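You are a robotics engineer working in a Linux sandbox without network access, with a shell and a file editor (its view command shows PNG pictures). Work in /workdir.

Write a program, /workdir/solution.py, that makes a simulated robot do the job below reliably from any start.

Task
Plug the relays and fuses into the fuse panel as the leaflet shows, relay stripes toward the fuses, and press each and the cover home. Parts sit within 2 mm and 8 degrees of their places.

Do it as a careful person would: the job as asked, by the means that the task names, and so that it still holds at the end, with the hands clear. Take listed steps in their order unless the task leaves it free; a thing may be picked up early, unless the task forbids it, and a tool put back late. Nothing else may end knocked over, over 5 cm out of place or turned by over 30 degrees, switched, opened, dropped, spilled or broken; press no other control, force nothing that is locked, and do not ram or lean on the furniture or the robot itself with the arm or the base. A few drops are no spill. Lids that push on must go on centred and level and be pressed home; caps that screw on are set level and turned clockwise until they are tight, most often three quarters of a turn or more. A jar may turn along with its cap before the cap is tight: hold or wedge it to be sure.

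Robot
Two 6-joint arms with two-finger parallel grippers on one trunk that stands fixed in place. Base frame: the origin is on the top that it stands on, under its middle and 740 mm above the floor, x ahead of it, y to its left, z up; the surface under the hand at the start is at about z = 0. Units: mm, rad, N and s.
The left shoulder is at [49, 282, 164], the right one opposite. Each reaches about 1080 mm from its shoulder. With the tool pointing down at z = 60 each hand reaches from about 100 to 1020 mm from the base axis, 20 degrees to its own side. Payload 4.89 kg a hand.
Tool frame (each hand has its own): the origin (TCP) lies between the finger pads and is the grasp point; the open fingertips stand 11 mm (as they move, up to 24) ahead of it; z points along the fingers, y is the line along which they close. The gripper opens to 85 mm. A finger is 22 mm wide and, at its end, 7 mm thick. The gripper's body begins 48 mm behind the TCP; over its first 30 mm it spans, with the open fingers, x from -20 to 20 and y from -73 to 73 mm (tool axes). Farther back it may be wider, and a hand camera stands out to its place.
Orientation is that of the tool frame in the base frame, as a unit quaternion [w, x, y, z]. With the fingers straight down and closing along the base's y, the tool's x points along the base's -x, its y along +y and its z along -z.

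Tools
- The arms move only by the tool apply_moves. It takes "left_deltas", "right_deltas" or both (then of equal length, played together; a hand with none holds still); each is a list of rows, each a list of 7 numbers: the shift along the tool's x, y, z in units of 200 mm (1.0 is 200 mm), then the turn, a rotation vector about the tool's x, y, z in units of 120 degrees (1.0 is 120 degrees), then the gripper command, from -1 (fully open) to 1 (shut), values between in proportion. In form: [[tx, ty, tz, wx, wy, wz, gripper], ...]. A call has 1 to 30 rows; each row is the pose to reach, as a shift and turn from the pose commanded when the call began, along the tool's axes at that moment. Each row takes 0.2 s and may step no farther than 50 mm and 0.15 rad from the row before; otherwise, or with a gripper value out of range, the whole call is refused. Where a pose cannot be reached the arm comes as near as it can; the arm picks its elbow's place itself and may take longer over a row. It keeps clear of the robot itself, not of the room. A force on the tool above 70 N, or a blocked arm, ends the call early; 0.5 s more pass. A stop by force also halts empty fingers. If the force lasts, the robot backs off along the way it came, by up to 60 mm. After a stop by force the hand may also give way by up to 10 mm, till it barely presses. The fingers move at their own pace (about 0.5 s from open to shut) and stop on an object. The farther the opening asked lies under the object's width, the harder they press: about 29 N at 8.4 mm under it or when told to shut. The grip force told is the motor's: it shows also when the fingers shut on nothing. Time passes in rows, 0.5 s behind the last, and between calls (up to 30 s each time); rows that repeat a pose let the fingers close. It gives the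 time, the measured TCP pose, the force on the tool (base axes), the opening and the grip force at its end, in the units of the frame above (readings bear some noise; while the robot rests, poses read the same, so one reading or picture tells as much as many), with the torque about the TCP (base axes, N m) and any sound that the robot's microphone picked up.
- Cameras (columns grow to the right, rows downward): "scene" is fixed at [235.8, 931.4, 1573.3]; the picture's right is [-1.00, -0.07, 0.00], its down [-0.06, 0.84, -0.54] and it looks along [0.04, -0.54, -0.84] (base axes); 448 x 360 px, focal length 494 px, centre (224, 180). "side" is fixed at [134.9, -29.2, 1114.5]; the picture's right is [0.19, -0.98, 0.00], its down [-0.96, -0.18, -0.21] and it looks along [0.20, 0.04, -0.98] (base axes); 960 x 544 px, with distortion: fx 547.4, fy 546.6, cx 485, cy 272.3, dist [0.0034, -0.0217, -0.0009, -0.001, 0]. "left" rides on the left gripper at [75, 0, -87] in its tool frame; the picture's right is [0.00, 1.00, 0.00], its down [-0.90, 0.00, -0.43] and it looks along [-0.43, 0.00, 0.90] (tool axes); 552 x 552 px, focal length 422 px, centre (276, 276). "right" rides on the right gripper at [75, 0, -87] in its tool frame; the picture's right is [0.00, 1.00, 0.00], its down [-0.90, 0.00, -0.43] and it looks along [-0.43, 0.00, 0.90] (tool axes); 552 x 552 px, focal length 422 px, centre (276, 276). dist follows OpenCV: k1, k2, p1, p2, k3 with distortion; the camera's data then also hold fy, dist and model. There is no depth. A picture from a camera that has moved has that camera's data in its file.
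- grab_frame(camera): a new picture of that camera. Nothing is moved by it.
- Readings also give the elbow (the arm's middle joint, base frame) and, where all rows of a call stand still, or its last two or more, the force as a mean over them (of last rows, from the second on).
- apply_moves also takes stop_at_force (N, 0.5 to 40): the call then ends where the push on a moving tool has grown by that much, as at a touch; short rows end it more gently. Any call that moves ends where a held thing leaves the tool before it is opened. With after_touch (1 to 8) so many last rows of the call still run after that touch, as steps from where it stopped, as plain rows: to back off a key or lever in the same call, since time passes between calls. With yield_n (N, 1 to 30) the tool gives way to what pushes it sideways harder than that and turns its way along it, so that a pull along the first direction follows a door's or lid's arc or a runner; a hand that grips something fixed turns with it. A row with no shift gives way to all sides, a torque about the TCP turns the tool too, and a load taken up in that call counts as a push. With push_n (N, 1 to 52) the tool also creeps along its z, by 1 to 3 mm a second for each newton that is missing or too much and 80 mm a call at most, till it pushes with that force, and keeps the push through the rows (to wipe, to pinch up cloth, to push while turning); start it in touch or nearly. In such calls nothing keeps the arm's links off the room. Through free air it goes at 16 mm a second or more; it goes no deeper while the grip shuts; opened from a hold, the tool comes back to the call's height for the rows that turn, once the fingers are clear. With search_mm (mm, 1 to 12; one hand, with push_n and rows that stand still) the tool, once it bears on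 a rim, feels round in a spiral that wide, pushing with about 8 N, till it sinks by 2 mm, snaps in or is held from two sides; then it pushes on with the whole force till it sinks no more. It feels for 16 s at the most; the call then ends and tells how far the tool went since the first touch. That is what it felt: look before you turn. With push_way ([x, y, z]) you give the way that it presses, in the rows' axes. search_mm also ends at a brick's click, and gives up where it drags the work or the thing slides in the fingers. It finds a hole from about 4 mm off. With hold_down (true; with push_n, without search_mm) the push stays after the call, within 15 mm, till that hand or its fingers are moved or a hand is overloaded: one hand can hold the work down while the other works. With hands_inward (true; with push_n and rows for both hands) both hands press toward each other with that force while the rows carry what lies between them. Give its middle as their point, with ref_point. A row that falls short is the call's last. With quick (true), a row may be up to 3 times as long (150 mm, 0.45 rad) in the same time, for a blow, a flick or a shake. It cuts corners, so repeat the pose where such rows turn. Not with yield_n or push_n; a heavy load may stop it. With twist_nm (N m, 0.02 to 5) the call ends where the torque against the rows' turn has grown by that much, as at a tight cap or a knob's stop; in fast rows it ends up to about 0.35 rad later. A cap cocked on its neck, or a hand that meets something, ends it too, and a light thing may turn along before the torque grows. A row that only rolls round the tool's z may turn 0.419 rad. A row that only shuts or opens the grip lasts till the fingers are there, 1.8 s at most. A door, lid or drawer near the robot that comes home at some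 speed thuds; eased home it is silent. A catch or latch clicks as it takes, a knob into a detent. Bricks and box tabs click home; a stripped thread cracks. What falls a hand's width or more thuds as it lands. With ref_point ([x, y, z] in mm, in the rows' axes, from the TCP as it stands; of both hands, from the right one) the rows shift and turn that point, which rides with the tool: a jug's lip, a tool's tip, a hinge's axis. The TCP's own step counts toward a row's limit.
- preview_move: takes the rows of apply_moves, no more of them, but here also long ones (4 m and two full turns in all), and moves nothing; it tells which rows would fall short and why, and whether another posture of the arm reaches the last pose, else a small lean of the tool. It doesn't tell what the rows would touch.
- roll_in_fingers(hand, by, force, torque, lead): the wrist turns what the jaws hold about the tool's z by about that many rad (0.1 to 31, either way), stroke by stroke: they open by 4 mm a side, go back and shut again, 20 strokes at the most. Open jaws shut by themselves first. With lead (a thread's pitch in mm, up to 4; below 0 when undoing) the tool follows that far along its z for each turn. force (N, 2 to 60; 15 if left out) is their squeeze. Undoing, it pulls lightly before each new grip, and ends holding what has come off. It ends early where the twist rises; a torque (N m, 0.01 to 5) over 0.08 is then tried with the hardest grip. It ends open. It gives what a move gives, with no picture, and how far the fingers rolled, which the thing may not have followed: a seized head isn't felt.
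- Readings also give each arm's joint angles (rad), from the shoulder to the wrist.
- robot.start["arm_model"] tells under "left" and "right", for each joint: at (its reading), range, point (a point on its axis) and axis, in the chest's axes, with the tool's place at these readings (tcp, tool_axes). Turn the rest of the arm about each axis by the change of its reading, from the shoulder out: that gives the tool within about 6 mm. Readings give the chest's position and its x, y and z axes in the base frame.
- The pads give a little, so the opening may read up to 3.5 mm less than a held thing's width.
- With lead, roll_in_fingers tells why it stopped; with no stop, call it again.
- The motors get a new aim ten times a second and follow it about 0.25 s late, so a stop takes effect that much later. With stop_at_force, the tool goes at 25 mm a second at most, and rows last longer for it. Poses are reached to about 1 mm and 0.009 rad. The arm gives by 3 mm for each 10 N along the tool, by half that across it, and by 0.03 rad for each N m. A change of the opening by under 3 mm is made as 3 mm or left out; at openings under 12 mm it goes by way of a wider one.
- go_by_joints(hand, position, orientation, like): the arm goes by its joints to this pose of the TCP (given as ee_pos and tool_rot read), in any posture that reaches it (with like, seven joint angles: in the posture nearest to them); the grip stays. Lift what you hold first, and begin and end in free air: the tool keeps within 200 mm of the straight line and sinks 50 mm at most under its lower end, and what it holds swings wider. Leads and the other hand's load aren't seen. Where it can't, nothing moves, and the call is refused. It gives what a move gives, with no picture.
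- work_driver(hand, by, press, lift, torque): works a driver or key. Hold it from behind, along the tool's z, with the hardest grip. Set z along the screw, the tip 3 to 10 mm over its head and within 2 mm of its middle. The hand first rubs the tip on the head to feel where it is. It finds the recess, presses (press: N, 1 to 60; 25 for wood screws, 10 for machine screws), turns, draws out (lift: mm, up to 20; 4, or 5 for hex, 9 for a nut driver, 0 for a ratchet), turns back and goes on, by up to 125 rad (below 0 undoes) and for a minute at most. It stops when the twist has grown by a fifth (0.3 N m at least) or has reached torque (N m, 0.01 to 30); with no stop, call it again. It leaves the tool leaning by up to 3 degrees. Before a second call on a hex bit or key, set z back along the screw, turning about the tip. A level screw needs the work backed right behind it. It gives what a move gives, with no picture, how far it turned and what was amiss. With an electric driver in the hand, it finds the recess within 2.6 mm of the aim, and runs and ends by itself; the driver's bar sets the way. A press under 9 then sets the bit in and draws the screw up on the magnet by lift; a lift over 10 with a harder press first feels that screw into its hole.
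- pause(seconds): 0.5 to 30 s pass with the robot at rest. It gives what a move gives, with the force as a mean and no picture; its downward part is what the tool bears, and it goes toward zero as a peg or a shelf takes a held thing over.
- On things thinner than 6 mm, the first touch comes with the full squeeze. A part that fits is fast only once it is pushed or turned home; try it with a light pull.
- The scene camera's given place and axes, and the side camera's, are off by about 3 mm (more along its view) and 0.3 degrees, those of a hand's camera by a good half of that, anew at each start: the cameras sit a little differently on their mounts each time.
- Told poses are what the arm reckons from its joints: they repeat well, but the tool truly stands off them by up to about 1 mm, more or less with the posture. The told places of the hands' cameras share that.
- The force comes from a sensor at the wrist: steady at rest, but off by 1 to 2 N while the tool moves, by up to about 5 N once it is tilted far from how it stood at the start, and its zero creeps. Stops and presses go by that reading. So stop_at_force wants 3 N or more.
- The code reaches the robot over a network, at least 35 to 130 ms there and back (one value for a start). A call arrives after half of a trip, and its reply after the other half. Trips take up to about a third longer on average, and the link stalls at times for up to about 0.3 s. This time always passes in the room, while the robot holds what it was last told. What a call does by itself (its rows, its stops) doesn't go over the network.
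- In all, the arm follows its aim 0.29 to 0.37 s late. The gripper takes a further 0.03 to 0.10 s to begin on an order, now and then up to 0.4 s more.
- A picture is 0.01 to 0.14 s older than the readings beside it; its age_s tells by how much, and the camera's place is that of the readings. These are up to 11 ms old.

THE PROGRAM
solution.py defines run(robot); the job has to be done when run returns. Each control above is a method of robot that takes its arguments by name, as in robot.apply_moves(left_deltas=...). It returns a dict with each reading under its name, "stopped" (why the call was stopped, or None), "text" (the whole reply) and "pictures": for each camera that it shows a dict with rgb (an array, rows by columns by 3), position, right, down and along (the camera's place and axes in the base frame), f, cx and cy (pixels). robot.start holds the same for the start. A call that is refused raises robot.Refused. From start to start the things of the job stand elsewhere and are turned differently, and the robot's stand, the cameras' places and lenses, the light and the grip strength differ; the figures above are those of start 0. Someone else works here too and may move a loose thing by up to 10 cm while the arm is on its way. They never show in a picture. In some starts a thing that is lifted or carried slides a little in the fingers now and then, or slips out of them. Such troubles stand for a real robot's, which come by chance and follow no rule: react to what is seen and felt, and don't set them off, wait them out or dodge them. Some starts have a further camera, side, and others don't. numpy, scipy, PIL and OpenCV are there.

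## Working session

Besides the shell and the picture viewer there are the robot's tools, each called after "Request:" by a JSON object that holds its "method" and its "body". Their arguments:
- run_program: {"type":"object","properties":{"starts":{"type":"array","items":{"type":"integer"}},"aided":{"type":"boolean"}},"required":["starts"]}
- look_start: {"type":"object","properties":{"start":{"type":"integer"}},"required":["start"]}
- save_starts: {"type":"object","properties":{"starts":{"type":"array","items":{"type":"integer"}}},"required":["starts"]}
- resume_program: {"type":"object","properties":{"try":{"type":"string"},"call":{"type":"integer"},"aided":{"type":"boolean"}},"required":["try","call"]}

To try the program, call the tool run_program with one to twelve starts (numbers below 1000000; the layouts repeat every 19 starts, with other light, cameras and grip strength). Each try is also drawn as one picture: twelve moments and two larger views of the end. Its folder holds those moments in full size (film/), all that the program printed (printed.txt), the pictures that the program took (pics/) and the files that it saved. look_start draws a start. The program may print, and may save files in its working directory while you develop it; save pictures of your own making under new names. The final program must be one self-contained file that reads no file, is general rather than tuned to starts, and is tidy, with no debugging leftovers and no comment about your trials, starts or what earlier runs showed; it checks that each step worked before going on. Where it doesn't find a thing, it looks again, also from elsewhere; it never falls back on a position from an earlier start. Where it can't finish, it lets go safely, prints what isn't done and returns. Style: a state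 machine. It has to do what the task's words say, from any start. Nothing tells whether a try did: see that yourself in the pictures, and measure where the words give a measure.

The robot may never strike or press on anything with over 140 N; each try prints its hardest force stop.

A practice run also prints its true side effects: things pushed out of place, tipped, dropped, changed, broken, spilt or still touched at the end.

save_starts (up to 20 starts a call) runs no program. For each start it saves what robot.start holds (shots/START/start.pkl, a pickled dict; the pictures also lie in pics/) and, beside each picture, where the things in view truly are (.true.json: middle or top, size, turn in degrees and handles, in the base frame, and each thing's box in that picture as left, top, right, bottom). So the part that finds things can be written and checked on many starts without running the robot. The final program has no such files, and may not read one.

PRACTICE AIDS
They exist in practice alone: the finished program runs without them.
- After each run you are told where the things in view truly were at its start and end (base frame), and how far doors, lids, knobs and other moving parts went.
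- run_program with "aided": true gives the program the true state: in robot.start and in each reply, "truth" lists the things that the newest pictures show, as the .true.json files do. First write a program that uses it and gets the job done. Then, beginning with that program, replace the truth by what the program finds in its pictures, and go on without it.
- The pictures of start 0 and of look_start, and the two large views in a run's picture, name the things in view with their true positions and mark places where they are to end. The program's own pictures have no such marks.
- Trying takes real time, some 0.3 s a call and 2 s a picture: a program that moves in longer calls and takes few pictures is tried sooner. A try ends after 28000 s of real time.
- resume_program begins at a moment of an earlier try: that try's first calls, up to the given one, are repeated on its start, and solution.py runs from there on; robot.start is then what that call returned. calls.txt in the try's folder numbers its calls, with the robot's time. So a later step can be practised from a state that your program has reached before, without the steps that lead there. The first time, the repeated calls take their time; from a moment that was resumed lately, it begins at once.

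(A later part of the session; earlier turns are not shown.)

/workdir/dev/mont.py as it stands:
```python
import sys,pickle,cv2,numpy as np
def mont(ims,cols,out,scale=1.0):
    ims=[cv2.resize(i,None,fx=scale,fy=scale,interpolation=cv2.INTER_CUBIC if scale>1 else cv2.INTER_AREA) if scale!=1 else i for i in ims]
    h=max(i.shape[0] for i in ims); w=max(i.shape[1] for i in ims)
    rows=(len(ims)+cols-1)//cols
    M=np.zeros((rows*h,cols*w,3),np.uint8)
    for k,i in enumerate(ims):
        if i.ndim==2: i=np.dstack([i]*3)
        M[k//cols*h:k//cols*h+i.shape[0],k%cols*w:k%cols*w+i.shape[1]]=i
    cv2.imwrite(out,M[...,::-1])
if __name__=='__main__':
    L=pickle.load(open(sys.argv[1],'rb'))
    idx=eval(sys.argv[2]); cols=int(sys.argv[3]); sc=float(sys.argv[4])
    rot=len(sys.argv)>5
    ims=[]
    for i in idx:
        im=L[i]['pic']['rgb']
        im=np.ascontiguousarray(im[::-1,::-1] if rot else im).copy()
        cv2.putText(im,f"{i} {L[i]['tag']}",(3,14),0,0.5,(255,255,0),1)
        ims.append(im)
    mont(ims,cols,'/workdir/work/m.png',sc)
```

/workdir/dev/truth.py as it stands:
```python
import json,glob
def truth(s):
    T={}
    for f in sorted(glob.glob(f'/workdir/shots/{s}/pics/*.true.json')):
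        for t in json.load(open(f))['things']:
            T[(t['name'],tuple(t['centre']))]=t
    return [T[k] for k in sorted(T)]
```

View /workdir/work/m.png

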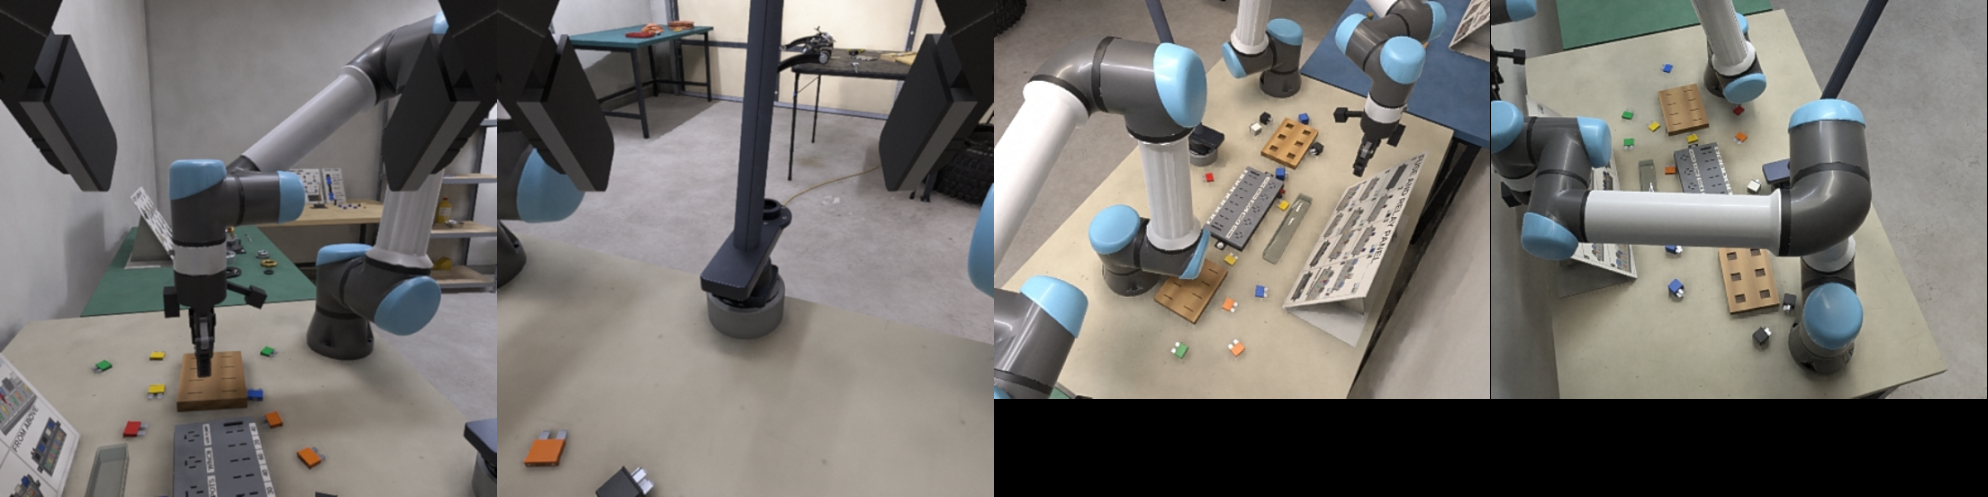

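```bash
mkdir -p /workdir/src; cd /workdir/src
cat > a_geometry.py <<'E'
"""Plugs the relays and fuses into the fuse panel, presses each home and fits the cover.

Lengths are in mm, angles in rad, forces in N. Poses are 4 x 4 matrices in the base frame;
most helpers also take stacks of them.
"""
import itertools
import math
from dataclasses import dataclass, field

import cv2
import numpy as np
from scipy import ndimage
from scipy.optimize import least_squares
from scipy.spatial.transform import Rotation

# --------------------------------------------------------------------------------------
# Geometry
# --------------------------------------------------------------------------------------

X, Y, Z = np.eye(3)
DEG = math.pi / 180
CORNERS = np.array(list(itertools.product((-1.0, 1.0), repeat=3)))


def length(v):
    return np.linalg.norm(v, axis=-1)


def unit(v):
    return v / np.maximum(length(v), 1e-9)[..., None]


def dot(a, b):
    return np.sum(a * b, axis=-1)


def pose_of(axes=np.eye(3), origin=(0.0, 0.0, 0.0)):
    axes, origin = np.asarray(axes, float), np.asarray(origin, float)
    pose = np.zeros(np.broadcast_shapes(axes.shape[:-2], origin.shape[:-1]) + (4, 4))
    pose[..., :3, :3], pose[..., :3, 3], pose[..., 3, 3] = axes, origin, 1.0
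    return pose


def shift(offset):
    return pose_of(origin=offset)


def turn(axis, angle=1.0):
    """The turn about an axis through the origin, by the angle times the axis' length."""
    vector = np.asarray(angle, float)[..., None] * axis
    axes = Rotation.from_rotvec(vector.reshape(-1, 3)).as_matrix()
    return pose_of(axes.reshape(vector.shape + (3,)))


def turn_vector(pose):
    axes = pose[..., :3, :3]
    return Rotation.from_matrix(axes.reshape(-1, 3, 3)).as_rotvec().reshape(axes.shape[:-1])


def frame(x, z, origin=(0.0, 0.0, 0.0)):
    x, z = np.broadcast_arrays(x, z)
    return pose_of(np.stack([x, np.cross(z, x), z], axis=-1), origin)


def inverse(pose):
    axes = np.swapaxes(pose[..., :3, :3], -1, -2)
    return pose_of(axes, -(axes @ pose[..., :3, 3:])[..., 0])


def placed(pose, points):
    """Points (n, 3) given in a frame, as seen from outside it."""
    return points @ np.swapaxes(pose[..., :3, :3], -1, -2) + pose[..., None, :3, 3]


def origin_of(pose):
    return pose[..., :3, 3]


def raised(pose, height):
    return shift(np.asarray(height, float)[..., None] * Z) @ pose


def upright(x, y, yaw, z=0.0):
    return shift(np.stack(np.broadcast_arrays(x, y, z), axis=-1)) @ turn(Z, yaw)


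def heading(v):
    return np.arctan2(v[..., 1], v[..., 0])


def between(start, goal, shares):
    """Poses on the straight way from start to goal."""
    shares = np.asarray(shares, float)
    poses = start @ turn(turn_vector(inverse(start) @ goal), shares)
    poses[..., :3, 3] = origin_of(start) + shares[..., None] * (origin_of(goal) - origin_of(start))
    return poses


def apart(a, b):
    """The distance and the angle between two poses."""
    step = inverse(a) @ b
    return length(origin_of(step)), length(turn_vector(step))


def nudged(pose, twist):
    """The pose after a small shift and turn (six numbers) in its own axes."""
    twist = np.asarray(twist, float)
    return pose @ shift(twist[..., :3]) @ turn(twist[..., 3:])


def grid(*ranges):
    return np.array(list(itertools.product(*ranges)), float)


@dataclass
class Box:
    pose: np.ndarray
    half: np.ndarray

    @classmethod
    def spanning(cls, low, high):
        low, high = np.array(low, float), np.array(high, float)
        return cls(shift((low + high) / 2), (high - low) / 2)

    def moved(self, pose):
        return Box(pose @ self.pose, self.half)

    def corners(self):
        return placed(self.pose, CORNERS * self.half)

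    def distance(self, points):
        """How far points lie outside the box; below zero inside it."""
        excess = np.abs((points - origin_of(self.pose)) @ self.pose[:3, :3]) - self.half
        return length(np.maximum(excess, 0)) + np.minimum(excess.max(axis=-1), 0)


E
cat > b_things.py <<'E'
# --------------------------------------------------------------------------------------
# The things of the job
# --------------------------------------------------------------------------------------

# The panel's frame lies in its top face, x from the fuse row toward the relay row. A part's
# frame lies in the middle of its top face and is parallel to the panel's once it is plugged
# in. The other things have theirs on the table, under their middle.
PANEL_TOP = 26.0
PIN_LENGTH = 11.0
FUSE_ROW, FUSE_PITCH, FUSE_HEIGHT = -30.0, 27.0, 22.0
RELAY_ROW, RELAY_PITCH, RELAY_HEIGHT = 34.0, 48.0, 27.6
COVER_HEIGHT = 28.0
LEAFLET_SLOPE = 54 * DEG

SHAPES = {
    "fuse": [Box.spanning((-14.55, -4.5, -3), (14.55, 4.5, 0)),
             Box.spanning((-14, -3.8, -22), (14, 3.8, -3)),
             Box.spanning((-12.2, -0.5, -33), (12.2, 0.5, -22))],
    "relay": [Box.spanning((-14.15, -14.15, -27.6), (14.15, 14.15, 0)),
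              Box.spanning((-11, -9, -38.6), (9, 9, -27.6))],
    "cover": [Box.spanning((-21, -114, 0), (21, 114, COVER_HEIGHT))],
    "panel": [Box.spanning((-64, -124, -PANEL_TOP), (58, 124, 0)),
              Box.spanning((-14, -142, -PANEL_TOP), (14, 142, -16)),
              Box.spanning((58, 76, -PANEL_TOP), (74, 100, 0))]
             + [Box.spanning((-45, y - 2.5, 0), (-15, y + 2.5, 8)) for y in (-109, 109)],
    "relay block": [Box.spanning((-60, -85, 0), (60, 85, 21))],
    "fuse block": [Box.spanning((-60, -78, 0), (60, 78, 21))],
    "leaflet": [Box.spanning((0, -210, -150), (328, 210, 0)).moved(
        shift((-96, 0, 0)) @ turn(Y, -LEAFLET_SLOPE))],
}

# The leaflet's steps in their order: kind, colour and socket, counted from the left.
STEPS = [("relay", "black", 0), ("relay", "black", 2), ("relay", "blue", 1), ("relay", "blue", 4),
         ("relay", "white", 3), ("fuse", "yellow", 1), ("fuse", "yellow", 6), ("fuse", "green", 0),
         ("fuse", "green", 3), ("fuse", "orange", 4), ("fuse", "orange", 7), ("fuse", "red", 2),
         ("fuse", "blue", 5)]


def home_on_panel(kind, socket):
    """The pose, in the panel's frame, of a part or the cover that is pressed home."""
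    if kind == "fuse":
        return shift((FUSE_ROW, (3.5 - socket) * FUSE_PITCH, FUSE_HEIGHT))
    if kind == "relay":
        return shift((RELAY_ROW, (2 - socket) * RELAY_PITCH, RELAY_HEIGHT))
    return shift((FUSE_ROW, 0, 0))


@dataclass(eq=False)
class Thing:
    kind: str
    pose: np.ndarray
    colour: str = ""

    @property
    def name(self):
        return f"{self.colour} {self.kind}".strip()

    def boxes(self):
        return [box.moved(self.pose) for box in SHAPES[self.kind]]

    def middle(self):
        corners = np.vstack([box.corners() for box in self.boxes()])
        return (corners.min(axis=0) + corners.max(axis=0)) / 2


def outline_points(kind):
    """Points on a thing's surface, in its frame, that stand for it in collision checks."""
    points = []
    for box in SHAPES[kind]:
        ranges = [np.linspace(-h, h, 2 + int(h // 10)) for h in box.half]
        points.append(placed(box.pose, grid(*ranges)))
    return np.vstack(points)


E
cat > c_body.py <<'E'
# --------------------------------------------------------------------------------------
# The robot's body: kinematics and room to move
# --------------------------------------------------------------------------------------

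UPPER_ARM, FOREARM, WRIST_SIDEWAYS, WRIST_AHEAD, WRIST_TO_TCP = 425.0, 392.2, 133.3, 99.7, 242.0
FINGERS_DOWN = np.diag([-1.0, 1.0, -1.0, 1.0])
CAMERA_PITCH = 25.5 * DEG
CAMERA_ON_TOOL = shift((75, 0, -87)) @ turn(Y, -CAMERA_PITCH) @ turn(Z, 90 * DEG)
WIDE_OPEN = 85.0
PAD_HALF_WIDTH = 11.0
# Distance behind the fingertip, and the finger's thickness and half width there.
FINGER_PROFILE = [(0, 7.5, 11), (3, 8.5, 11), (6, 10, 11), (12, 12.5, 11), (19, 15, 11),
                  (26, 18.5, 11), (36, 25, 14), (47, 33, 19)]
POST = [Box.spanning((-46, -46, 0), (46, 46, 100)), Box.spanning((-95, -34, 70), (92, 34, 125)),
        Box.spanning((-30, -25, 0), (30, 25, 1200))]
# Joint angles that keep an idle arm high and its shoulder turned one of three ways.
PARKINGS = [np.array([swing, -0.15, 1.2, 1.05, math.pi / 2, 0.0]) for swing in (-0.6, -1.4, 0.15)]
READY = np.array([0.0, -0.1, 1.8, 1.7, math.pi / 2, 0.0])


def fingertip(gap):
    """How far the fingertips stand ahead of the TCP at this opening."""
    return math.sqrt(57.5 ** 2 - (gap / 2 - 5.7) ** 2) - 33.7


def finger_points(gap):
    rows = [(across * half, side * (gap / 2 + depth), fingertip(gap) - back)
            for back, thickness, half in FINGER_PROFILE for depth in (0, thickness)
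            for across in (-1, -0.5, 0, 0.5, 1) for side in (-1, 1)
            if (back < 10 or across in (-1, 0, 1)) and (depth or back < 40)]
    return np.array(rows)


def hand_spheres(gap):
    """The gripper behind its fingers as spheres (x, y, z, radius) in the tool's frame."""
    rows = [(0, y, -62, 22) for y in (-54, -27, 0, 27, 54)]
    rows += [(0, side * (gap / 2 + 15), -40, 19) for side in (-1, 1)]
    rows += [(0, 0, z, 40) for z in (-100, -125, -150)]
    rows += [(50, 0, -112, 18)] + [(x, y, -98, 21) for x in (72, 90) for y in (-10, 10)]
    rows += [(-45, y, z, 13) for y in (-10, 10) for z in (-88, -108)]
    return np.array(rows, float)


def sphere_gaps(a, b):
    """The least gap between two sets of spheres, for each entry of the stack."""
    centres = length(a[..., :, None, :3] - b[..., None, :, :3])
    return (centres - a[..., :, None, 3] - b[..., None, :, 3]).min(axis=(-2, -1))


class Chain:
    """The six joints of one arm."""

    def __init__(self, name, start):
        model = start["arm_model"][name]
        self.side = 1.0 if name == "left" else -1.0
        self.base = np.array(start["chest position"]) + model["point"][0]
        self.limits = np.delete(np.array(model["range"]), 2, axis=0)

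    def links(self, q):
        """The elbow, the wrist's root, the sideways axis, the wrist's axis and the tool's pose."""
        swing = turn(Z, -self.side * q[..., 0])
        ahead, sideways = swing[..., :3, 0], -self.side * swing[..., :3, 1]
        slopes = np.cumsum(q[..., 1:3], axis=-1)[..., None]
        limbs = np.sin(slopes) * ahead[..., None, :] + np.cos(slopes) * Z
        elbow = self.base + UPPER_ARM * limbs[..., 0, :]
        root = elbow + FOREARM * limbs[..., 1, :]
        wrist = swing @ turn(Y, q[..., 1] + q[..., 2] - q[..., 3])
        tool = (wrist @ turn(X, self.side * (q[..., 4] - math.pi / 2))
                @ turn(Z, self.side * q[..., 5]) @ FINGERS_DOWN)
        tool[..., :3, 3] = (root + WRIST_SIDEWAYS * sideways + WRIST_AHEAD * wrist[..., :3, 0]
                            + WRIST_TO_TCP * tool[..., :3, 2])
        return elbow, root, sideways, wrist[..., :3, 0], tool

    def tool(self, q):
        return self.links(q)[-1]

    def solve(self, tool):
        """Joint angles for tool poses, and whether each is within comfortable reach."""
        along = tool[..., :3, 2]
        centre = origin_of(tool) - WRIST_TO_TCP * along - self.base
        radius = length(centre[..., :2])
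        yaw = heading(centre) + self.side * np.arcsin(np.minimum(WRIST_SIDEWAYS / radius, 1))
        swing = turn(Z, yaw)
        ahead, left = swing[..., :3, 0], swing[..., :3, 1]
        axis = unit(np.cross(along, left))
        pitch = np.arctan2(-axis[..., 2], dot(axis, ahead))
        root = centre - WRIST_AHEAD * axis
        out, up = dot(root, ahead), root[..., 2]
        cosine = (out ** 2 + up ** 2 - UPPER_ARM ** 2 - FOREARM ** 2) / (2 * UPPER_ARM * FOREARM)
        bend = np.arccos(np.clip(cosine, -1, 1))
        lean = np.arctan2(out, up) - np.arctan2(FOREARM * np.sin(bend), UPPER_ARM + FOREARM * np.cos(bend))
        tip = np.arccos(np.clip(-self.side * dot(along, left), -1, 1))
        rest = inverse(swing @ turn(Y, pitch) @ turn(X, self.side * (tip - math.pi / 2))) @ tool @ FINGERS_DOWN
        q = np.stack([-self.side * yaw, lean, bend, lean + bend - pitch, tip,
                      self.side * heading(rest[..., :3, 0])], axis=-1)
        inside = (q > self.limits[:, 0] + 0.06) & (q < self.limits[:, 1] - 0.06)
        return q, inside.all(axis=-1) & (radius > 175) & (bend > 0.35) & (np.sin(tip) > 0.3)

    def foot(self):
        return np.array([(*self.base[:2], z, r) for z, r in ((20, 78), (100, 63), (180, 63))])

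    def spheres(self, q, gap):
        """The shoulder with the upper arm, the forearm, the wrist and the hand, as spheres."""
        elbow, root, sideways, axis, tool = self.links(q)
        base = np.broadcast_to(self.base, elbow.shape)
        corner = root + WRIST_SIDEWAYS * sideways
        centre, along = corner + WRIST_AHEAD * axis, tool[..., :3, 2]

        def rod(start, end, count, radius):
            centres = np.moveaxis(np.linspace(start, end, count), 0, -2)
            return np.concatenate([centres, np.full(centres.shape[:-1] + (1,), radius)], axis=-1)

        upper = [rod(base + 90 * sideways, base + 150 * sideways, 2, 63),
                 rod(base + 138 * sideways, elbow + 138 * sideways, 8, 57)]
        fore = [rod(elbow + 10 * sideways, elbow + 75 * sideways, 2, 60), rod(elbow, root, 8, 46)]
        wrist = [rod(root - 10 * sideways, corner, 4, 44), rod(corner + 50 * axis, centre, 2, 44),
                 rod(centre - 20 * along, centre + 70 * along, 3, 44)]
        hand = hand_spheres(gap)
        radii = np.broadcast_to(hand[:, 3:], elbow.shape[:-1] + hand[:, 3:].shape)
        hand = [placed(tool, hand[:, :3]), radii]
        return [np.concatenate(group, axis=-2) for group in (upper, fore, wrist)] + [np.concatenate(hand, -1)]

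    def whole(self, q, gap):
        """All that moves, fingers included, as one set of spheres."""
        tool = self.tool(q)
        tips = placed(tool, grid([0], (-gap / 2 - 8, gap / 2 + 8), (-15, 10)))
        tips = np.concatenate([tips, np.full(tips.shape[:-1] + (1,), 18.0)], axis=-1)
        return np.concatenate(self.spheres(q, gap) + [tips], axis=-2)


@dataclass
class Room:
    """What an arm has to keep clear of."""
    boxes: list
    spheres: np.ndarray

    HAND_MARGIN, ARM_MARGIN, SELF_MARGIN = 2.0, 10.0, 15.0

    def clearance(self, chain, tools, gap, load=None, on_table=False):
        """The room to spare at each tool pose, far below zero where it is out of reach.

        The load is given as points in the tool's frame. With on_table, the fingers and the
        load may come right down to the table.
        """
        q, reached = chain.solve(tools)
        spare = np.full(reached.shape, -1000.0)
        if not reached.any():
            return spare
        q, tools = q[reached], tools[reached]
        upper, fore, wrist, hand = chain.spheres(q, gap)
        fine = finger_points(gap) if load is None else np.vstack([finger_points(gap), load])
        points = placed(tools, fine)
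        arm = np.concatenate([upper, fore, wrist], axis=-2)
        lowest = points[..., 2].min(axis=-1)
        least = np.where(lowest > -0.5, 100.0, lowest) if on_table else lowest
        for spheres, margin in ((hand, self.HAND_MARGIN), (arm, self.ARM_MARGIN)):
            least = np.minimum(least, (spheres[..., 2] - spheres[..., 3]).min(axis=-1) - margin)
        reach = length(fine).max()
        for box in self.boxes:
            distance = box.distance(origin_of(tools))
            near = distance < reach + 40
            if near.any():
                least[near] = np.minimum(least[near], box.distance(points[near]).min(axis=-1))
            for spheres, margin, extent in ((hand, self.HAND_MARGIN, 230), (arm, self.ARM_MARGIN, 2000)):
                near = (distance < extent) & ((spheres[..., 2] - spheres[..., 3]).min(axis=-1)
                                              < box.corners()[:, 2].max() + 40)
                if near.any():
                    gaps = box.distance(spheres[near, :, :3]) - spheres[near, :, 3]
                    least[near] = np.minimum(least[near], gaps.min(axis=-1) - margin)
        tips = np.concatenate([points[:, ::7], np.zeros(points[:, ::7].shape[:-1] + (1,))], axis=-1)
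        grip = np.concatenate([hand, tips], axis=-2)
        ends = np.concatenate([grip, wrist], axis=-2)
        for a, b in ((ends, upper), (ends, chain.foot()), (grip, fore),
                     (np.concatenate([grip, arm], axis=-2), self.spheres)):
            least = np.minimum(least, sphere_gaps(a, b) - self.SELF_MARGIN)
        spare[reached] = least
        return spare

    def passable(self, chain, path, gap, load, margin):
        q = chain.solve(path)[0]
        return (np.abs(np.diff(q, axis=0)).max() < 0.4
                and self.clearance(chain, path, gap, load).min() >= margin)

    def route(self, chain, start, goal, gap, load=None):
        """A dense path of tool poses from start to goal that stays as low as it can, or None."""
        ends = self.clearance(chain, np.array([start, goal]), gap, load)
        margin = min(12.0, ends.min() - 1.0)
        if ends[1] < 0:
            return None
        detours = [[]] + [[chain.tool(q)] for q in [READY] + PARKINGS]
        for detour, lift, straight in itertools.product(detours, (0, 20, 45, 80, 140, 220), (True, False)):
            stops = [start, raised(start, lift), *detour, raised(goal, lift), goal]
            path = np.concatenate([sweep(chain, a, b, straight) for a, b in zip(stops, stops[1:])])
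            if self.passable(chain, path, gap, load, margin):
                return path
        return None


def sweep(chain, start, goal, straight):
    """Poses that turn as the joints would, along a line or along the joints' own arc."""
    ends = chain.solve(np.array([start, goal]))[0]
    count = 2 + int(max(apart(start, goal)[0] / 12, np.abs(ends[1] - ends[0]).sum() / 0.05))
    poses = chain.tool(np.linspace(*ends, count))
    line = np.linspace(origin_of(start), origin_of(goal), count)
    kept = slice(0, 3) if straight else slice(2, 3)
    poses[:, kept, 3] = line[:, kept]
    poses[0], poses[-1] = start, goal
    return poses


def view_poses(target, distance, tilts, bearings):
    """Tool poses whose camera looks at the target, tilted from straight down toward a bearing."""
    tilt, bearing = grid(tilts, bearings).T
    tools = turn(Z, bearing) @ turn(Y, CAMERA_PITCH - tilt) @ FINGERS_DOWN
    cameras = tools @ CAMERA_ON_TOOL
    return shift(target - distance * cameras[:, :3, 2] - origin_of(cameras)) @ tools


E
cat > d_arm.py <<'E'
# --------------------------------------------------------------------------------------
# Driving one arm
# --------------------------------------------------------------------------------------

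class Arm:
    """Turns tool poses into rows of apply_moves and keeps the newest readings."""

    MAX_ROWS, ROW_LENGTH, ROW_TURN = 30, 42.0, 0.125

    def __init__(self, robot, name):
        self.robot, self.name = robot, name
        self.chain = Chain(name, robot.start)
        self.reply = robot.start
        self.aim = self.pose
        self.opening = WIDE_OPEN
        self.camera_error = np.zeros(6)

    @property
    def pose(self):
        w, x, y, z = self.reply[self.name + "_tool_rot"]
        return pose_of(Rotation.from_quat([x, y, z, w]).as_matrix(), self.reply[self.name + "_ee_pos"])

    @property
    def joints(self):
        return np.delete(self.reply[self.name + "_joint angles"], 2)

    @property
    def gap(self):
        return self.reply[self.name + "_finger_gap"]

    @property
    def force(self):
        return np.array(self.reply[self.name + "_force"])

    def heard(self, *sounds):
        return any(line.startswith("heard") and sound in line
                   for line in self.reply["text"].splitlines() for sound in sounds)

    def send(self, poses, **options):
        """One call through these poses. Tells whether it ran to its end."""
        steps = inverse(self.aim) @ np.array(poses)
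        grip = np.full((len(steps), 1), 1 - 2 * self.opening / WIDE_OPEN)
        rows = np.hstack([origin_of(steps) / 200, turn_vector(steps) / (120 * DEG), grip])
        self.reply = self.robot.apply_moves(**{self.name + "_deltas": rows.tolist()}, **options)
        ended = not self.reply["stopped"]
        distance, angle = apart(poses[-1], self.pose)
        # The commanded pose is not told: track it, and draw it toward the readings.
        trusted = ended and "push_n" not in options and distance < 1.6 and angle < 0.02
        self.aim = between(poses[-1], self.pose, 0.3 if trusted else 1.0)
        return ended

    def follow(self, path):
        """Runs along a dense path in as few rows as the limits allow."""
        rows, last = [], self.aim
        for here, ahead in zip(path, [*path[1:], None]):
            if ahead is None:
                rows += [here, here]
                break
            distance, angle = apart(last, ahead)
            corner = apart(here, ahead)[0] < 1e-6 < apart(last, here)[0]
            if corner or distance > self.ROW_LENGTH or angle > self.ROW_TURN:
                rows += [here] * (2 if corner else 1)
                last = here
        while rows:
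            batch, rows = rows[:self.MAX_ROWS - 2], rows[self.MAX_ROWS - 2:]
            if not self.send([between(self.aim, batch[0], 0.5), *batch, batch[-1]]):
                return False
        return apart(path[-1], self.pose)[0] < 8

    def line(self, goal, step=25.0, rest=1, **options):
        """Goes straight to a pose nearby, in rows of about that length."""
        distance, angle = apart(self.aim, goal)
        count = min(max(1, math.ceil(max(distance / step, angle / 0.1))), self.MAX_ROWS - rest)
        return self.send(between(self.aim, goal, [*np.arange(1, count + 1) / count] + [1] * rest), **options)

    def settle(self, goal, point=(0.0, 0.0, 0.0), within=0.45):
        """Corrects the landing until a point that rides with the tool is where it is meant to be."""
        def miss():
            return placed(goal, np.array([point]))[0] - placed(self.pose, np.array([point]))[0]

        for _ in range(5):
            if length(miss() * (1, 1, 0.4)) < within:
                break
            if not self.line(shift(0.8 * miss()) @ self.aim):
                return False
        return True

    def grip(self, opening):
        self.opening = opening
        self.send([self.aim] * 3)


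E
cat > /workdir/build.sh <<'E'
#!/bin/bash
# usage: build.sh [extra dev files]  -> solution.py
cd /workdir
cat src/[a-z]_*.py "$@" > solution.py
python3 -c "import ast;ast.parse(open('/workdir/solution.py').read())"
E
chmod +x /workdir/build.sh
cat > /workdir/dev/lib.py <<'E'
import glob,sys,pickle,json,time
for _f in sorted(glob.glob('/workdir/src/[a-z]_*.py')): exec(compile(open(_f).read(),_f,'exec'))
sys.path.insert(0,'/workdir/dev')
from truth import truth
from mont import mont
np.set_printoptions(precision=2,suppress=True,linewidth=200)
def start_of(s): return pickle.load(open(f'/workdir/shots/{s}/start.pkl','rb'))
exec(open('/workdir/dev/truthworld.py').read())
E
cat > /workdir/dev/truthworld.py <<'E'
def thing_of(t):
    n=t['name']; c=np.array(t['centre'],float); yaw=t['yaw']*DEG; tilt=t['tilt']*DEG
    if n=='fuse cover': return Thing('cover',upright(c[0],c[1],yaw+90*DEG,t['foot_top_z'][0]))
    if n in('leaflet','relay block','fuse block'): return Thing(n,upright(c[0],c[1],yaw+90*DEG))
    col,kind=n.split()
    d=np.array([math.cos(yaw),math.sin(yaw),0])
    if kind=='fuse':
        z=-d*math.sin(tilt)+Z*math.cos(tilt); x=np.cross(Z,d); c[2]=sum(t['foot_top_z'])/2 if t['tilt']!=88 else 3.9
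        return Thing(kind,frame(x,z,c+16.5*z),col)
    z=d*math.sin(tilt)+Z*math.cos(tilt); x=-np.cross(Z,d)
    if t['tilt']==90: c[2]=14.15
    return Thing(kind,frame(x,z,c+19.3*z),col)
E
cat > /tmp/t1.py <<'E'
exec(open('/workdir/dev/lib.py').read())
ims=[]
for s in (0,5,8,13):
    st=start_of(s)
    for cam in ('scene','side'):
        if cam not in st['pictures']: continue
        p=st['pictures'][cam]; k=1000/p['rgb'].shape[1]*0.66
        im=cv2.resize(p['rgb'],None,fx=k,fy=k)
        C=pose_of(np.array([p['right'],p['down'],p['along']]).T,p['position'])
        def pr(P):
            q=placed(inverse(C),P); return (np.stack([p['cx']+p['f']*q[:,0]/q[:,2],p['cy']+p['f']*q[:,1]/q[:,2]],1)*k),q[:,2]
        for h in ('left','right'):
            ch=Chain(h,st); q=np.delete(st[h+'_joint angles'],2)
            S=np.vstack([ch.whole(q,85),ch.foot()])
            q2,ok=ch.solve(ch.tool(q)); assert np.abs(q2-q).max()<1e-6
            uv,d=pr(S[:,:3])
            for a,b,r in zip(uv,d,S[:,3]): cv2.circle(im,tuple(a.astype(int)),int(r*p['f']*k/b),(255,0,0),1)
        for b in POST+[b for t in truth(s) for b in thing_of(t).boxes()]:
            uv,d=pr(b.corners())
            for i,j in itertools.combinations(range(8),2):
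                if np.abs(CORNERS[i]-CORNERS[j]).sum()==2: cv2.line(im,tuple(uv[i].astype(int)),tuple(uv[j].astype(int)),(0,255,0),1)
        ims.append(im)
mont(ims[:6],3,'/workdir/work/m.png')
print(CAMERA_ON_TOOL)
E
python3 /tmp/t1.py
```

```text
[[  0.    -0.9   -0.43  75.  ]
 [  1.     0.     0.     0.  ]
 [  0.    -0.43   0.9  -87.  ]
 [  0.     0.     0.     1.  ]]
```

View /workdir/work/m.png

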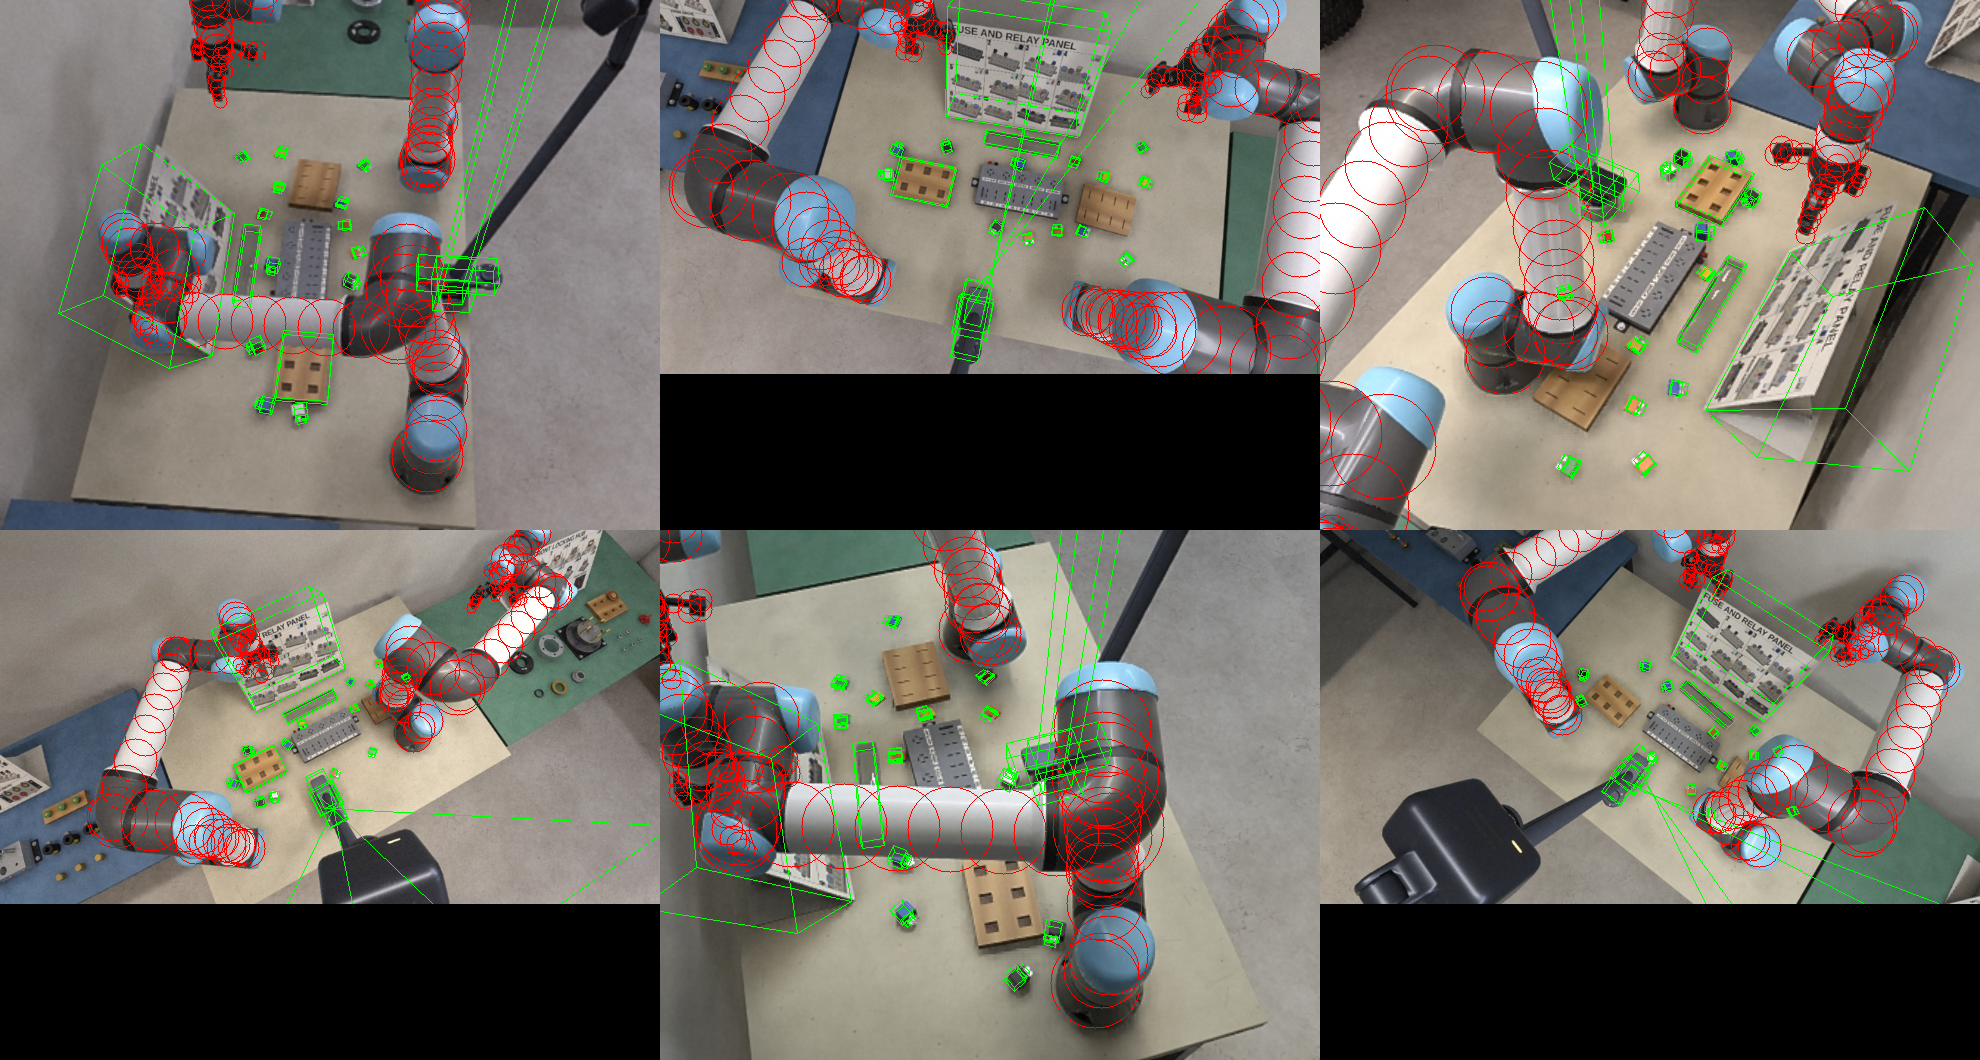

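```bash
cd /workdir/src
python3 - <<'E'
import re
s=open('c_body.py').read()
s=s.replace("Box.spanning((-30, -25, 0), (30, 25, 1200))]","Box.spanning((-500, -25, 100), (25, 25, 1200))]")
s=s.replace("rod(base + 90 * sideways, base + 150 * sideways, 2, 63),\n                 rod(base + 138 * sideways, elbow + 138 * sideways, 8, 57)]",
"rod(base + 90 * sideways, base + 155 * sideways, 2, 64),\n                 rod(base + 138 * sideways, elbow + 138 * sideways, 8, 57)]")
s=s.replace("fore = [rod(elbow + 10 * sideways, elbow + 75 * sideways, 2, 60)","fore = [rod(elbow + 15 * sideways, elbow + 155 * sideways, 3, 64)")
open('c_body.py','w').write(s)
s=open('b_things.py').read()
s=s.replace("LEAFLET_SLOPE = 54 * DEG","LEAFLET_SLOPE = 66 * DEG")
open('b_things.py','w').write(s)
E
cat > e_picture.py <<'E'
# --------------------------------------------------------------------------------------
# Pictures
# --------------------------------------------------------------------------------------

def blocked(eyes, points, spheres):
    """For each eye (n, 3) and point (m, 3): whether one of that eye's spheres is in between."""
    rays = points - eyes[:, None]
    ranges = length(rays)
    centres = spheres[..., :3] - eyes[:, None]
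    depth = (rays / ranges[..., None]) @ np.swapaxes(centres, -1, -2)
    tangent = (dot(centres, centres) - spheres[..., 3] ** 2)[:, None]
    return ((depth > 0) & (depth < ranges[..., None]) & (tangent > 0) & (depth ** 2 > tangent)).any(axis=-1)


def in_frame(cameras, points, reach=0.6):
    """Whether points lie in the part of a hand camera's picture that the open fingers leave free."""
    local = placed(inverse(cameras), points)
    u, v = np.moveaxis(local[..., :2] / np.maximum(local[..., 2:], 1.0), -1, 0)
    return (np.abs(u) < reach) & (v > -reach) & ((v < 0.13) | (np.abs(u) < 0.26) & (v < 0.5))


E
cat > /workdir/dev/collect.py <<'E'
import pickle
exec(open('/workdir/dev/truthworld.py').read()) if False else None
TABLE_CELLS = grid(np.arange(-60, 720, 40), np.arange(-620, 661, 40), [10])
class Collector:
    def __init__(s,robot):
        s.robot=robot; s.arms=[Arm(robot,n) for n in('left','right')]; s.log=[]; s.T={}
        s.note(robot.start)
        s.boxes=[Box.spanning((400,-350,0),(900,400,275)),Box.spanning((-100,-700,0),(900,700,50))]
        s.rng=np.random.default_rng(int(robot.start['left_ee_pos'][0]*10))
    def note(s,r):
        for t in r.get('truth',[]): s.T[(t['name'],tuple(t['centre']))]=t
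    def other(s,a): return s.arms[1-s.arms.index(a)]
    def room(s,a,q=None):
        o=s.other(a); q=o.joints if q is None else q
        return Room(POST+s.boxes,np.vstack([o.chain.foot(),o.chain.whole(q,o.opening)]))
    def go(s,a,goal):
        t=time.time()
        path=s.room(a).route(a.chain,a.aim,goal,a.opening)
        if path is None: print('no route',a.name,origin_of(goal).round()); return False
        t1=time.time(); ok=a.follow(path)
        if not ok or apart(goal,a.pose)[0]>3: print('follow',ok,a.name,origin_of(goal).round(),apart(goal,a.pose),a.reply['stopped'])
        s.tp+=t1-t
        return ok
    def snap(s,a,tag):
        r=s.robot.grab_frame(camera=a.name); s.note(r); p=dict(r['pictures'][a.name])
        p['png']=cv2.imencode('.png',p.pop('rgb'))[1]
        s.log.append(dict(tag=tag,cam=a.name,pic=p,truth=r.get('truth'),q={b.name:b.joints for b in s.arms},gap={b.name:b.gap for b in s.arms},pose=a.pose))
    def sight(s,a,tools,points):
        q=a.chain.solve(tools)[0]; cams=tools@CAMERA_ON_TOOL
        own=np.concatenate(a.chain.spheres(q,85)[:3],axis=-2)
        fixed=np.vstack([a.chain.foot(),s.room(a).spheres,[(0,0,40,50),(40,0,100,50),(-20,0,110,45)]])
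        sp=np.concatenate([own,np.broadcast_to(fixed,(len(q),)+fixed.shape)],axis=1)
        return in_frame(cams,points)&~np.concatenate([blocked(origin_of(cams)[i:i+20],points,sp[i:i+20]) for i in range(0,len(q),20)])
    def survey(s):
        seen=np.zeros(len(TABLE_CELLS))
        for a in s.arms:
            o=s.other(a); s.go(o,o.chain.tool(PARKINGS[0]))
            tools=np.concatenate([view_poses(t,430,[0,22*DEG],np.arange(8)*45*DEG) for t in grid((80,230,380,530),a.chain.side*np.array([0,160,320,480]),[0])])
            tools=tools[s.room(a).clearance(a.chain,tools,85)>10]
            vis=s.sight(a,tools,TABLE_CELLS)&(a.chain.side*TABLE_CELLS[:,1]>-60)
            q=a.chain.solve(tools)[0]
            for k in range(9):
                worth=np.array([1,0.3,0])[np.minimum(seen,2).astype(int)]
                gain=vis@worth; sc=gain/(3+np.abs(q-a.joints).max(1)); i=sc.argmax()
                if gain[i]<6: break
                if s.go(a,tools[i]): s.snap(a,'survey'); seen+=vis[i]
                vis[i]=False
            print(a.name,'views',k,'of',len(tools),'unseen',(seen==0).sum())
    def view(s,a,target,dist,tilts,bearings,tag):
        tools=view_poses(target,dist,tilts,bearings)
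        tools=tools[s.room(a).clearance(a.chain,tools,85)>8]
        if len(tools): tools=tools[s.sight(a,tools,target+grid((-25,25),(-25,25),[0])).all(1)]
        if not len(tools): return False
        q=a.chain.solve(tools)[0]; i=np.abs(q-a.joints).max(1).argmin()
        if s.go(a,tools[i]): s.snap(a,tag); return True
    def run(s):
        s.tp=0; t0=time.time()
        for a in s.arms: a.line(raised(a.aim,max(0,380-a.aim[2,3])+10))
        s.survey(); print('survey real',time.time()-t0,'sim',a.reply['time'])
        things=[thing_of(t) for t in s.T.values()]
        s.boxes=[Box.spanning((-100,-700,0),(900,700,45))]+[b for t in things if t.kind=='leaflet' for b in t.boxes()]
        blk=[t for t in things if 'block' in t.kind]; lf=[t for t in things if t.kind=='leaflet'][0]
        pc=np.array([lf.pose[0,3]-320,np.mean([t.pose[1,3] for t in blk]),26]) 
        todo=[t for t in things if t.kind in('fuse','relay','cover')]
        allb=np.arange(16)*22.5*DEG
        for a in (s.arms[1],s.arms[0],s.arms[1]):
            o=s.other(a); s.go(o,o.chain.tool(PARKINGS[1]))
            first=not any(l['tag']=='panel' and l['cam']==a.name for l in s.log)
            if first:
                for dy,b,tl in((0,0,10),(70,90,25),(-70,-90,25),(0,180,25)):
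                    s.view(a,pc+(0,dy,0),230,[tl*DEG],(b+np.array([-30,0,30]))*DEG,'panel')
            for t in sorted(todo,key=lambda t:heading(t.middle()-a.chain.base)):
                m=t.middle()
                if first and a.name=='right' and m[1]>0: continue
                d=260 if t.kind=='cover' else 180
                if not s.view(a,m,d,[10*DEG,25*DEG],allb,'near '+t.name): continue
                todo.remove(t)
                if t.kind=='fuse': b=heading(a.aim[:3,1])+np.array([0,180])*DEG
                elif t.kind=='relay': b=np.array([heading(-t.pose[:3,2])])
                else: b=heading(t.pose[:3,0])+np.array([0,180])*DEG
                s.view(a,m,d,[42*DEG],np.concatenate([b,b+0.5,b-0.5]),'oblique '+t.name)
        print('left over',[t.name for t in todo],'real',time.time()-t0,'plan',s.tp,'sim',a.reply['time'],'pics',len(s.log))
        pickle.dump(dict(log=s.log,truth=list(s.T.values()),start={k:v for k,v in s.robot.start.items() if k!='pictures'}),open('data.pkl','wb'))
import time
def run(robot): Collector(robot).run()
E
/workdir/build.sh dev/truthworld.py dev/collect.py
```

```text
(no output)
```

Request:
{"method": "run_program", "body": {"starts": [5], "aided": true}}

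```text
start 5: the program ran to its end; ended at 287 s after 119 calls; force stops 0; side effects: none; picture: runs/010_start5/film.png
truly, at the start (base frame, mm): black relay middle [305.0, 187.0, 14.0], turned 75.0 degrees; blue relay middle [257.0, 45.0, 14.0], turned -153.0 degrees; black relay middle [107.0, 226.0, 14.0], turned 171.0 degrees; white relay middle [94.0, 170.0, 14.0], turned -20.0 degrees; blue relay middle [217.0, 291.0, 14.0], turned -134.0 degrees; green fuse middle [282.0, -530.0, 4.0], turned -178.0 degrees; yellow fuse middle [267.0, -267.0, 4.0], turned 83.0 degrees; red fuse middle [67.0, -71.0, 4.0], turned -138.0 degrees; green fuse middle [69.0, -239.0, 4.0], turned 139.0 degrees; orange fuse middle [330.0, -379.0, 4.0], turned 5.0 degrees; blue fuse middle [381.0, -308.0, 4.0], turned 22.0 degrees; yellow fuse middle [305.0, -46.0, 4.0], turned 171.0 degrees; orange fuse middle [394.0, -460.0, 4.0], turned 161.0 degrees; fuse cover middle [355.0, -110.0, 14.0], turned -90.0 degrees; leaflet middle [539.0, -110.0, 133.0], turned -90.0 degrees; relay block middle [220.0, 175.0, 11.0], turned -90.0 degrees
truly, at the end (base frame, mm): black relay middle [305.0, 187.0, 14.0], turned 75.0 degrees; blue relay middle [257.0, 45.0, 14.0], turned -153.0 degrees; black relay middle [107.0, 226.0, 14.0], turned 171.0 degrees; white relay middle [94.0, 170.0, 14.0], turned -20.0 degrees; blue relay middle [217.0, 291.0, 14.0], turned -134.0 degrees; green fuse middle [282.0, -530.0, 4.0], turned -178.0 degrees; yellow fuse middle [267.0, -267.0, 4.0], turned 83.0 degrees; red fuse middle [67.0, -71.0, 4.0], turned -138.0 degrees; green fuse middle [69.0, -239.0, 4.0], turned 139.0 degrees; orange fuse middle [330.0, -379.0,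 4.0], turned 5.0 degrees; blue fuse middle [381.0, -308.0, 4.0], turned 22.0 degrees; yellow fuse middle [305.0, -46.0, 4.0], turned 171.0 degrees; orange fuse middle [394.0, -460.0, 4.0], turned 161.0 degrees; fuse cover middle [355.0, -110.0, 14.0], turned -90.0 degrees
left views 8 of 193 unseen 319
right views 8 of 193 unseen 24
survey real 35.16833257675171 sim 88.0
left over ['red fuse'] real 108.87278890609741 plan 1.8735589981079102 sim 198.2 pics 52
```

```bash
cd /workdir; cat >> dev/lib.py <<'E'
def dataset(s):
    f=sorted(glob.glob(f'/workdir/runs/*_start{s}/data.pkl'))[-1]
    D=pickle.load(open(f,'rb'))
    for l in D['log']: l['pic']['rgb']=cv2.imdecode(l['pic'].pop('png'),1)
    return D
E
cat > /tmp/t2.py <<'E'
exec(open('/workdir/dev/lib.py').read())
D=dataset(int(sys.argv[1]))
ims=[]
for i,l in enumerate(D['log']):
    if l['tag'].startswith(sys.argv[2]):
        im=l['pic']['rgb'].copy(); cv2.putText(im,f"{i} {l['cam']}",(3,24),0,0.9,(255,255,0),2); ims.append(im)
mont(ims,6,'/workdir/work/m.png',0.6)
E
python3 /tmp/t2.py 5 survey
```

```text
(no output)
```

View /workdir/work/m.png

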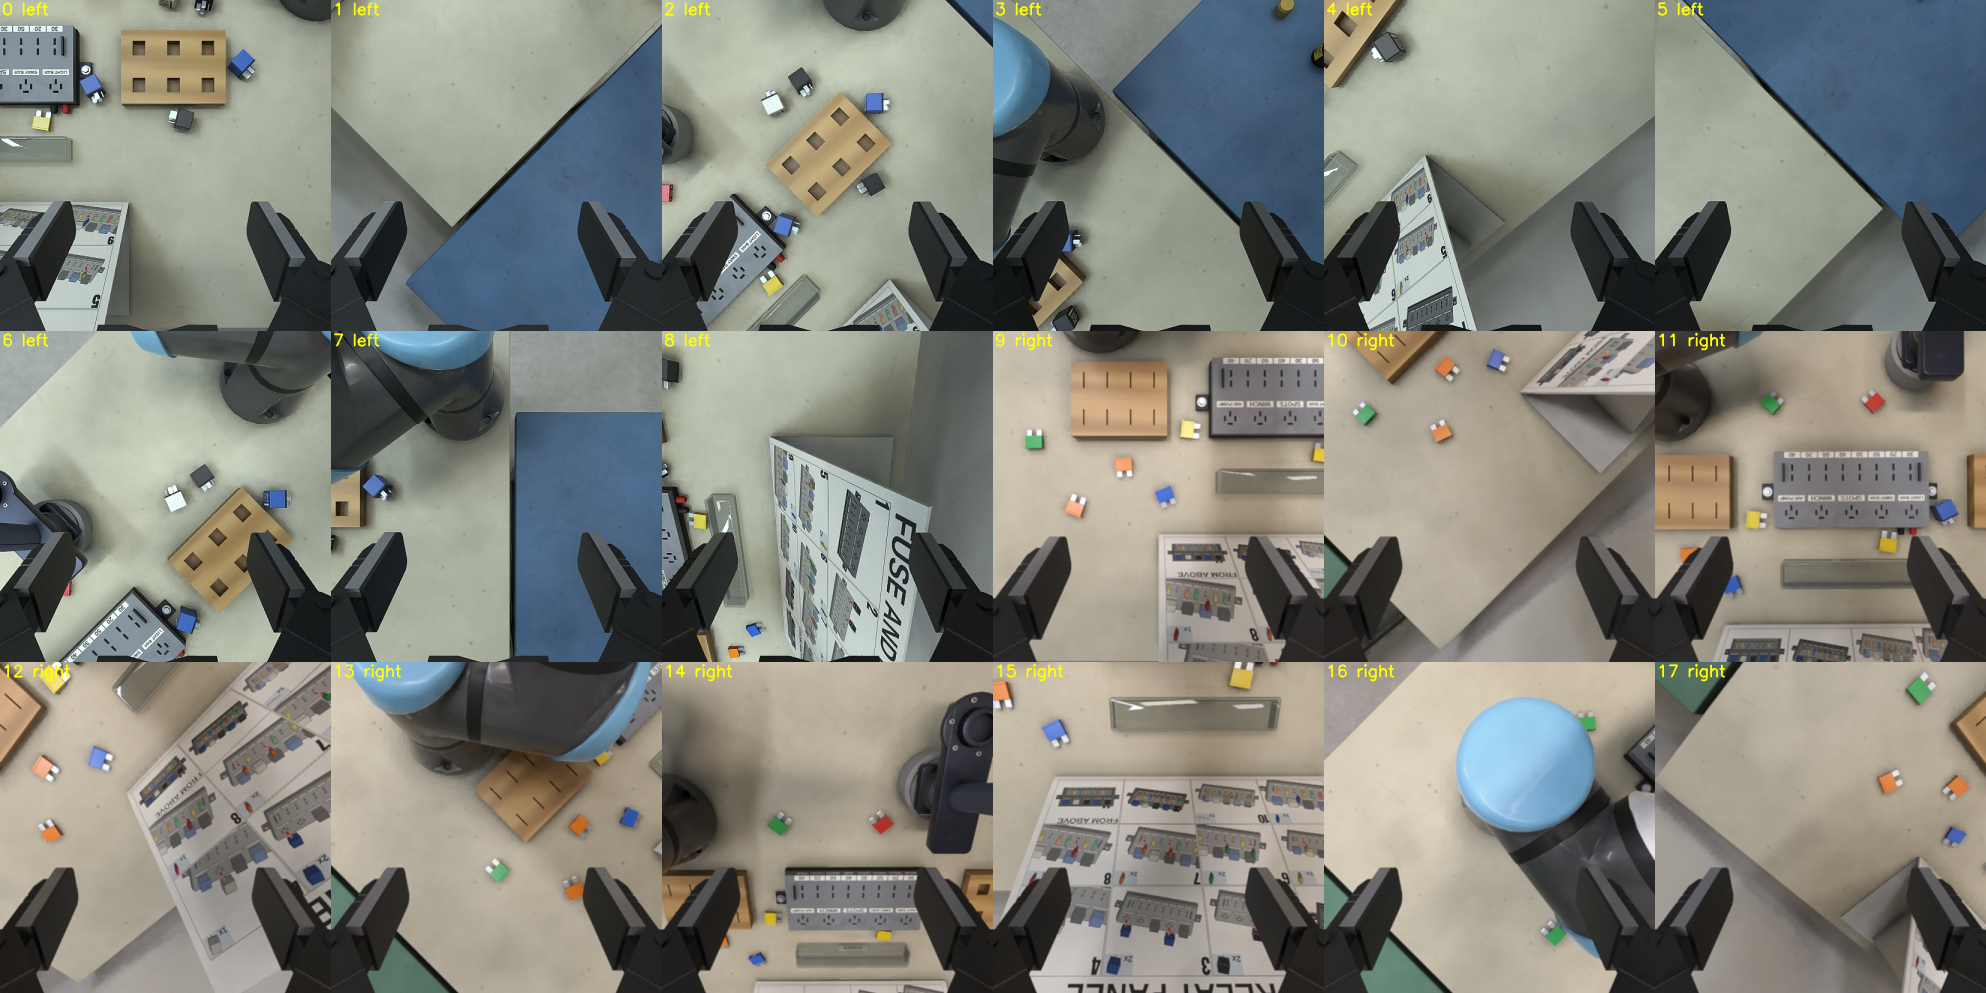

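```bash
cd /workdir; cat > /tmp/t3.py <<'E'
exec(open('/workdir/dev/lib.py').read())
ims=[]
for s in sys.argv[1].split(','):
  D=dataset(int(s))
  for i,l in enumerate(D['log']):
    if l['tag'].startswith(('near','obl')) and 'cover' not in l['tag'] and sys.argv[2] in l['tag']:
        im=l['pic']['rgb'][176:376,176:376].copy(); cv2.putText(im,f"{s}:{i}",(3,14),0,0.5,(255,255,0),1); ims.append(im)
mont(ims,8,'/workdir/work/m.png',1.2)
E
python3 /tmp/t3.py 5 ''
```

```text
(no output)
```

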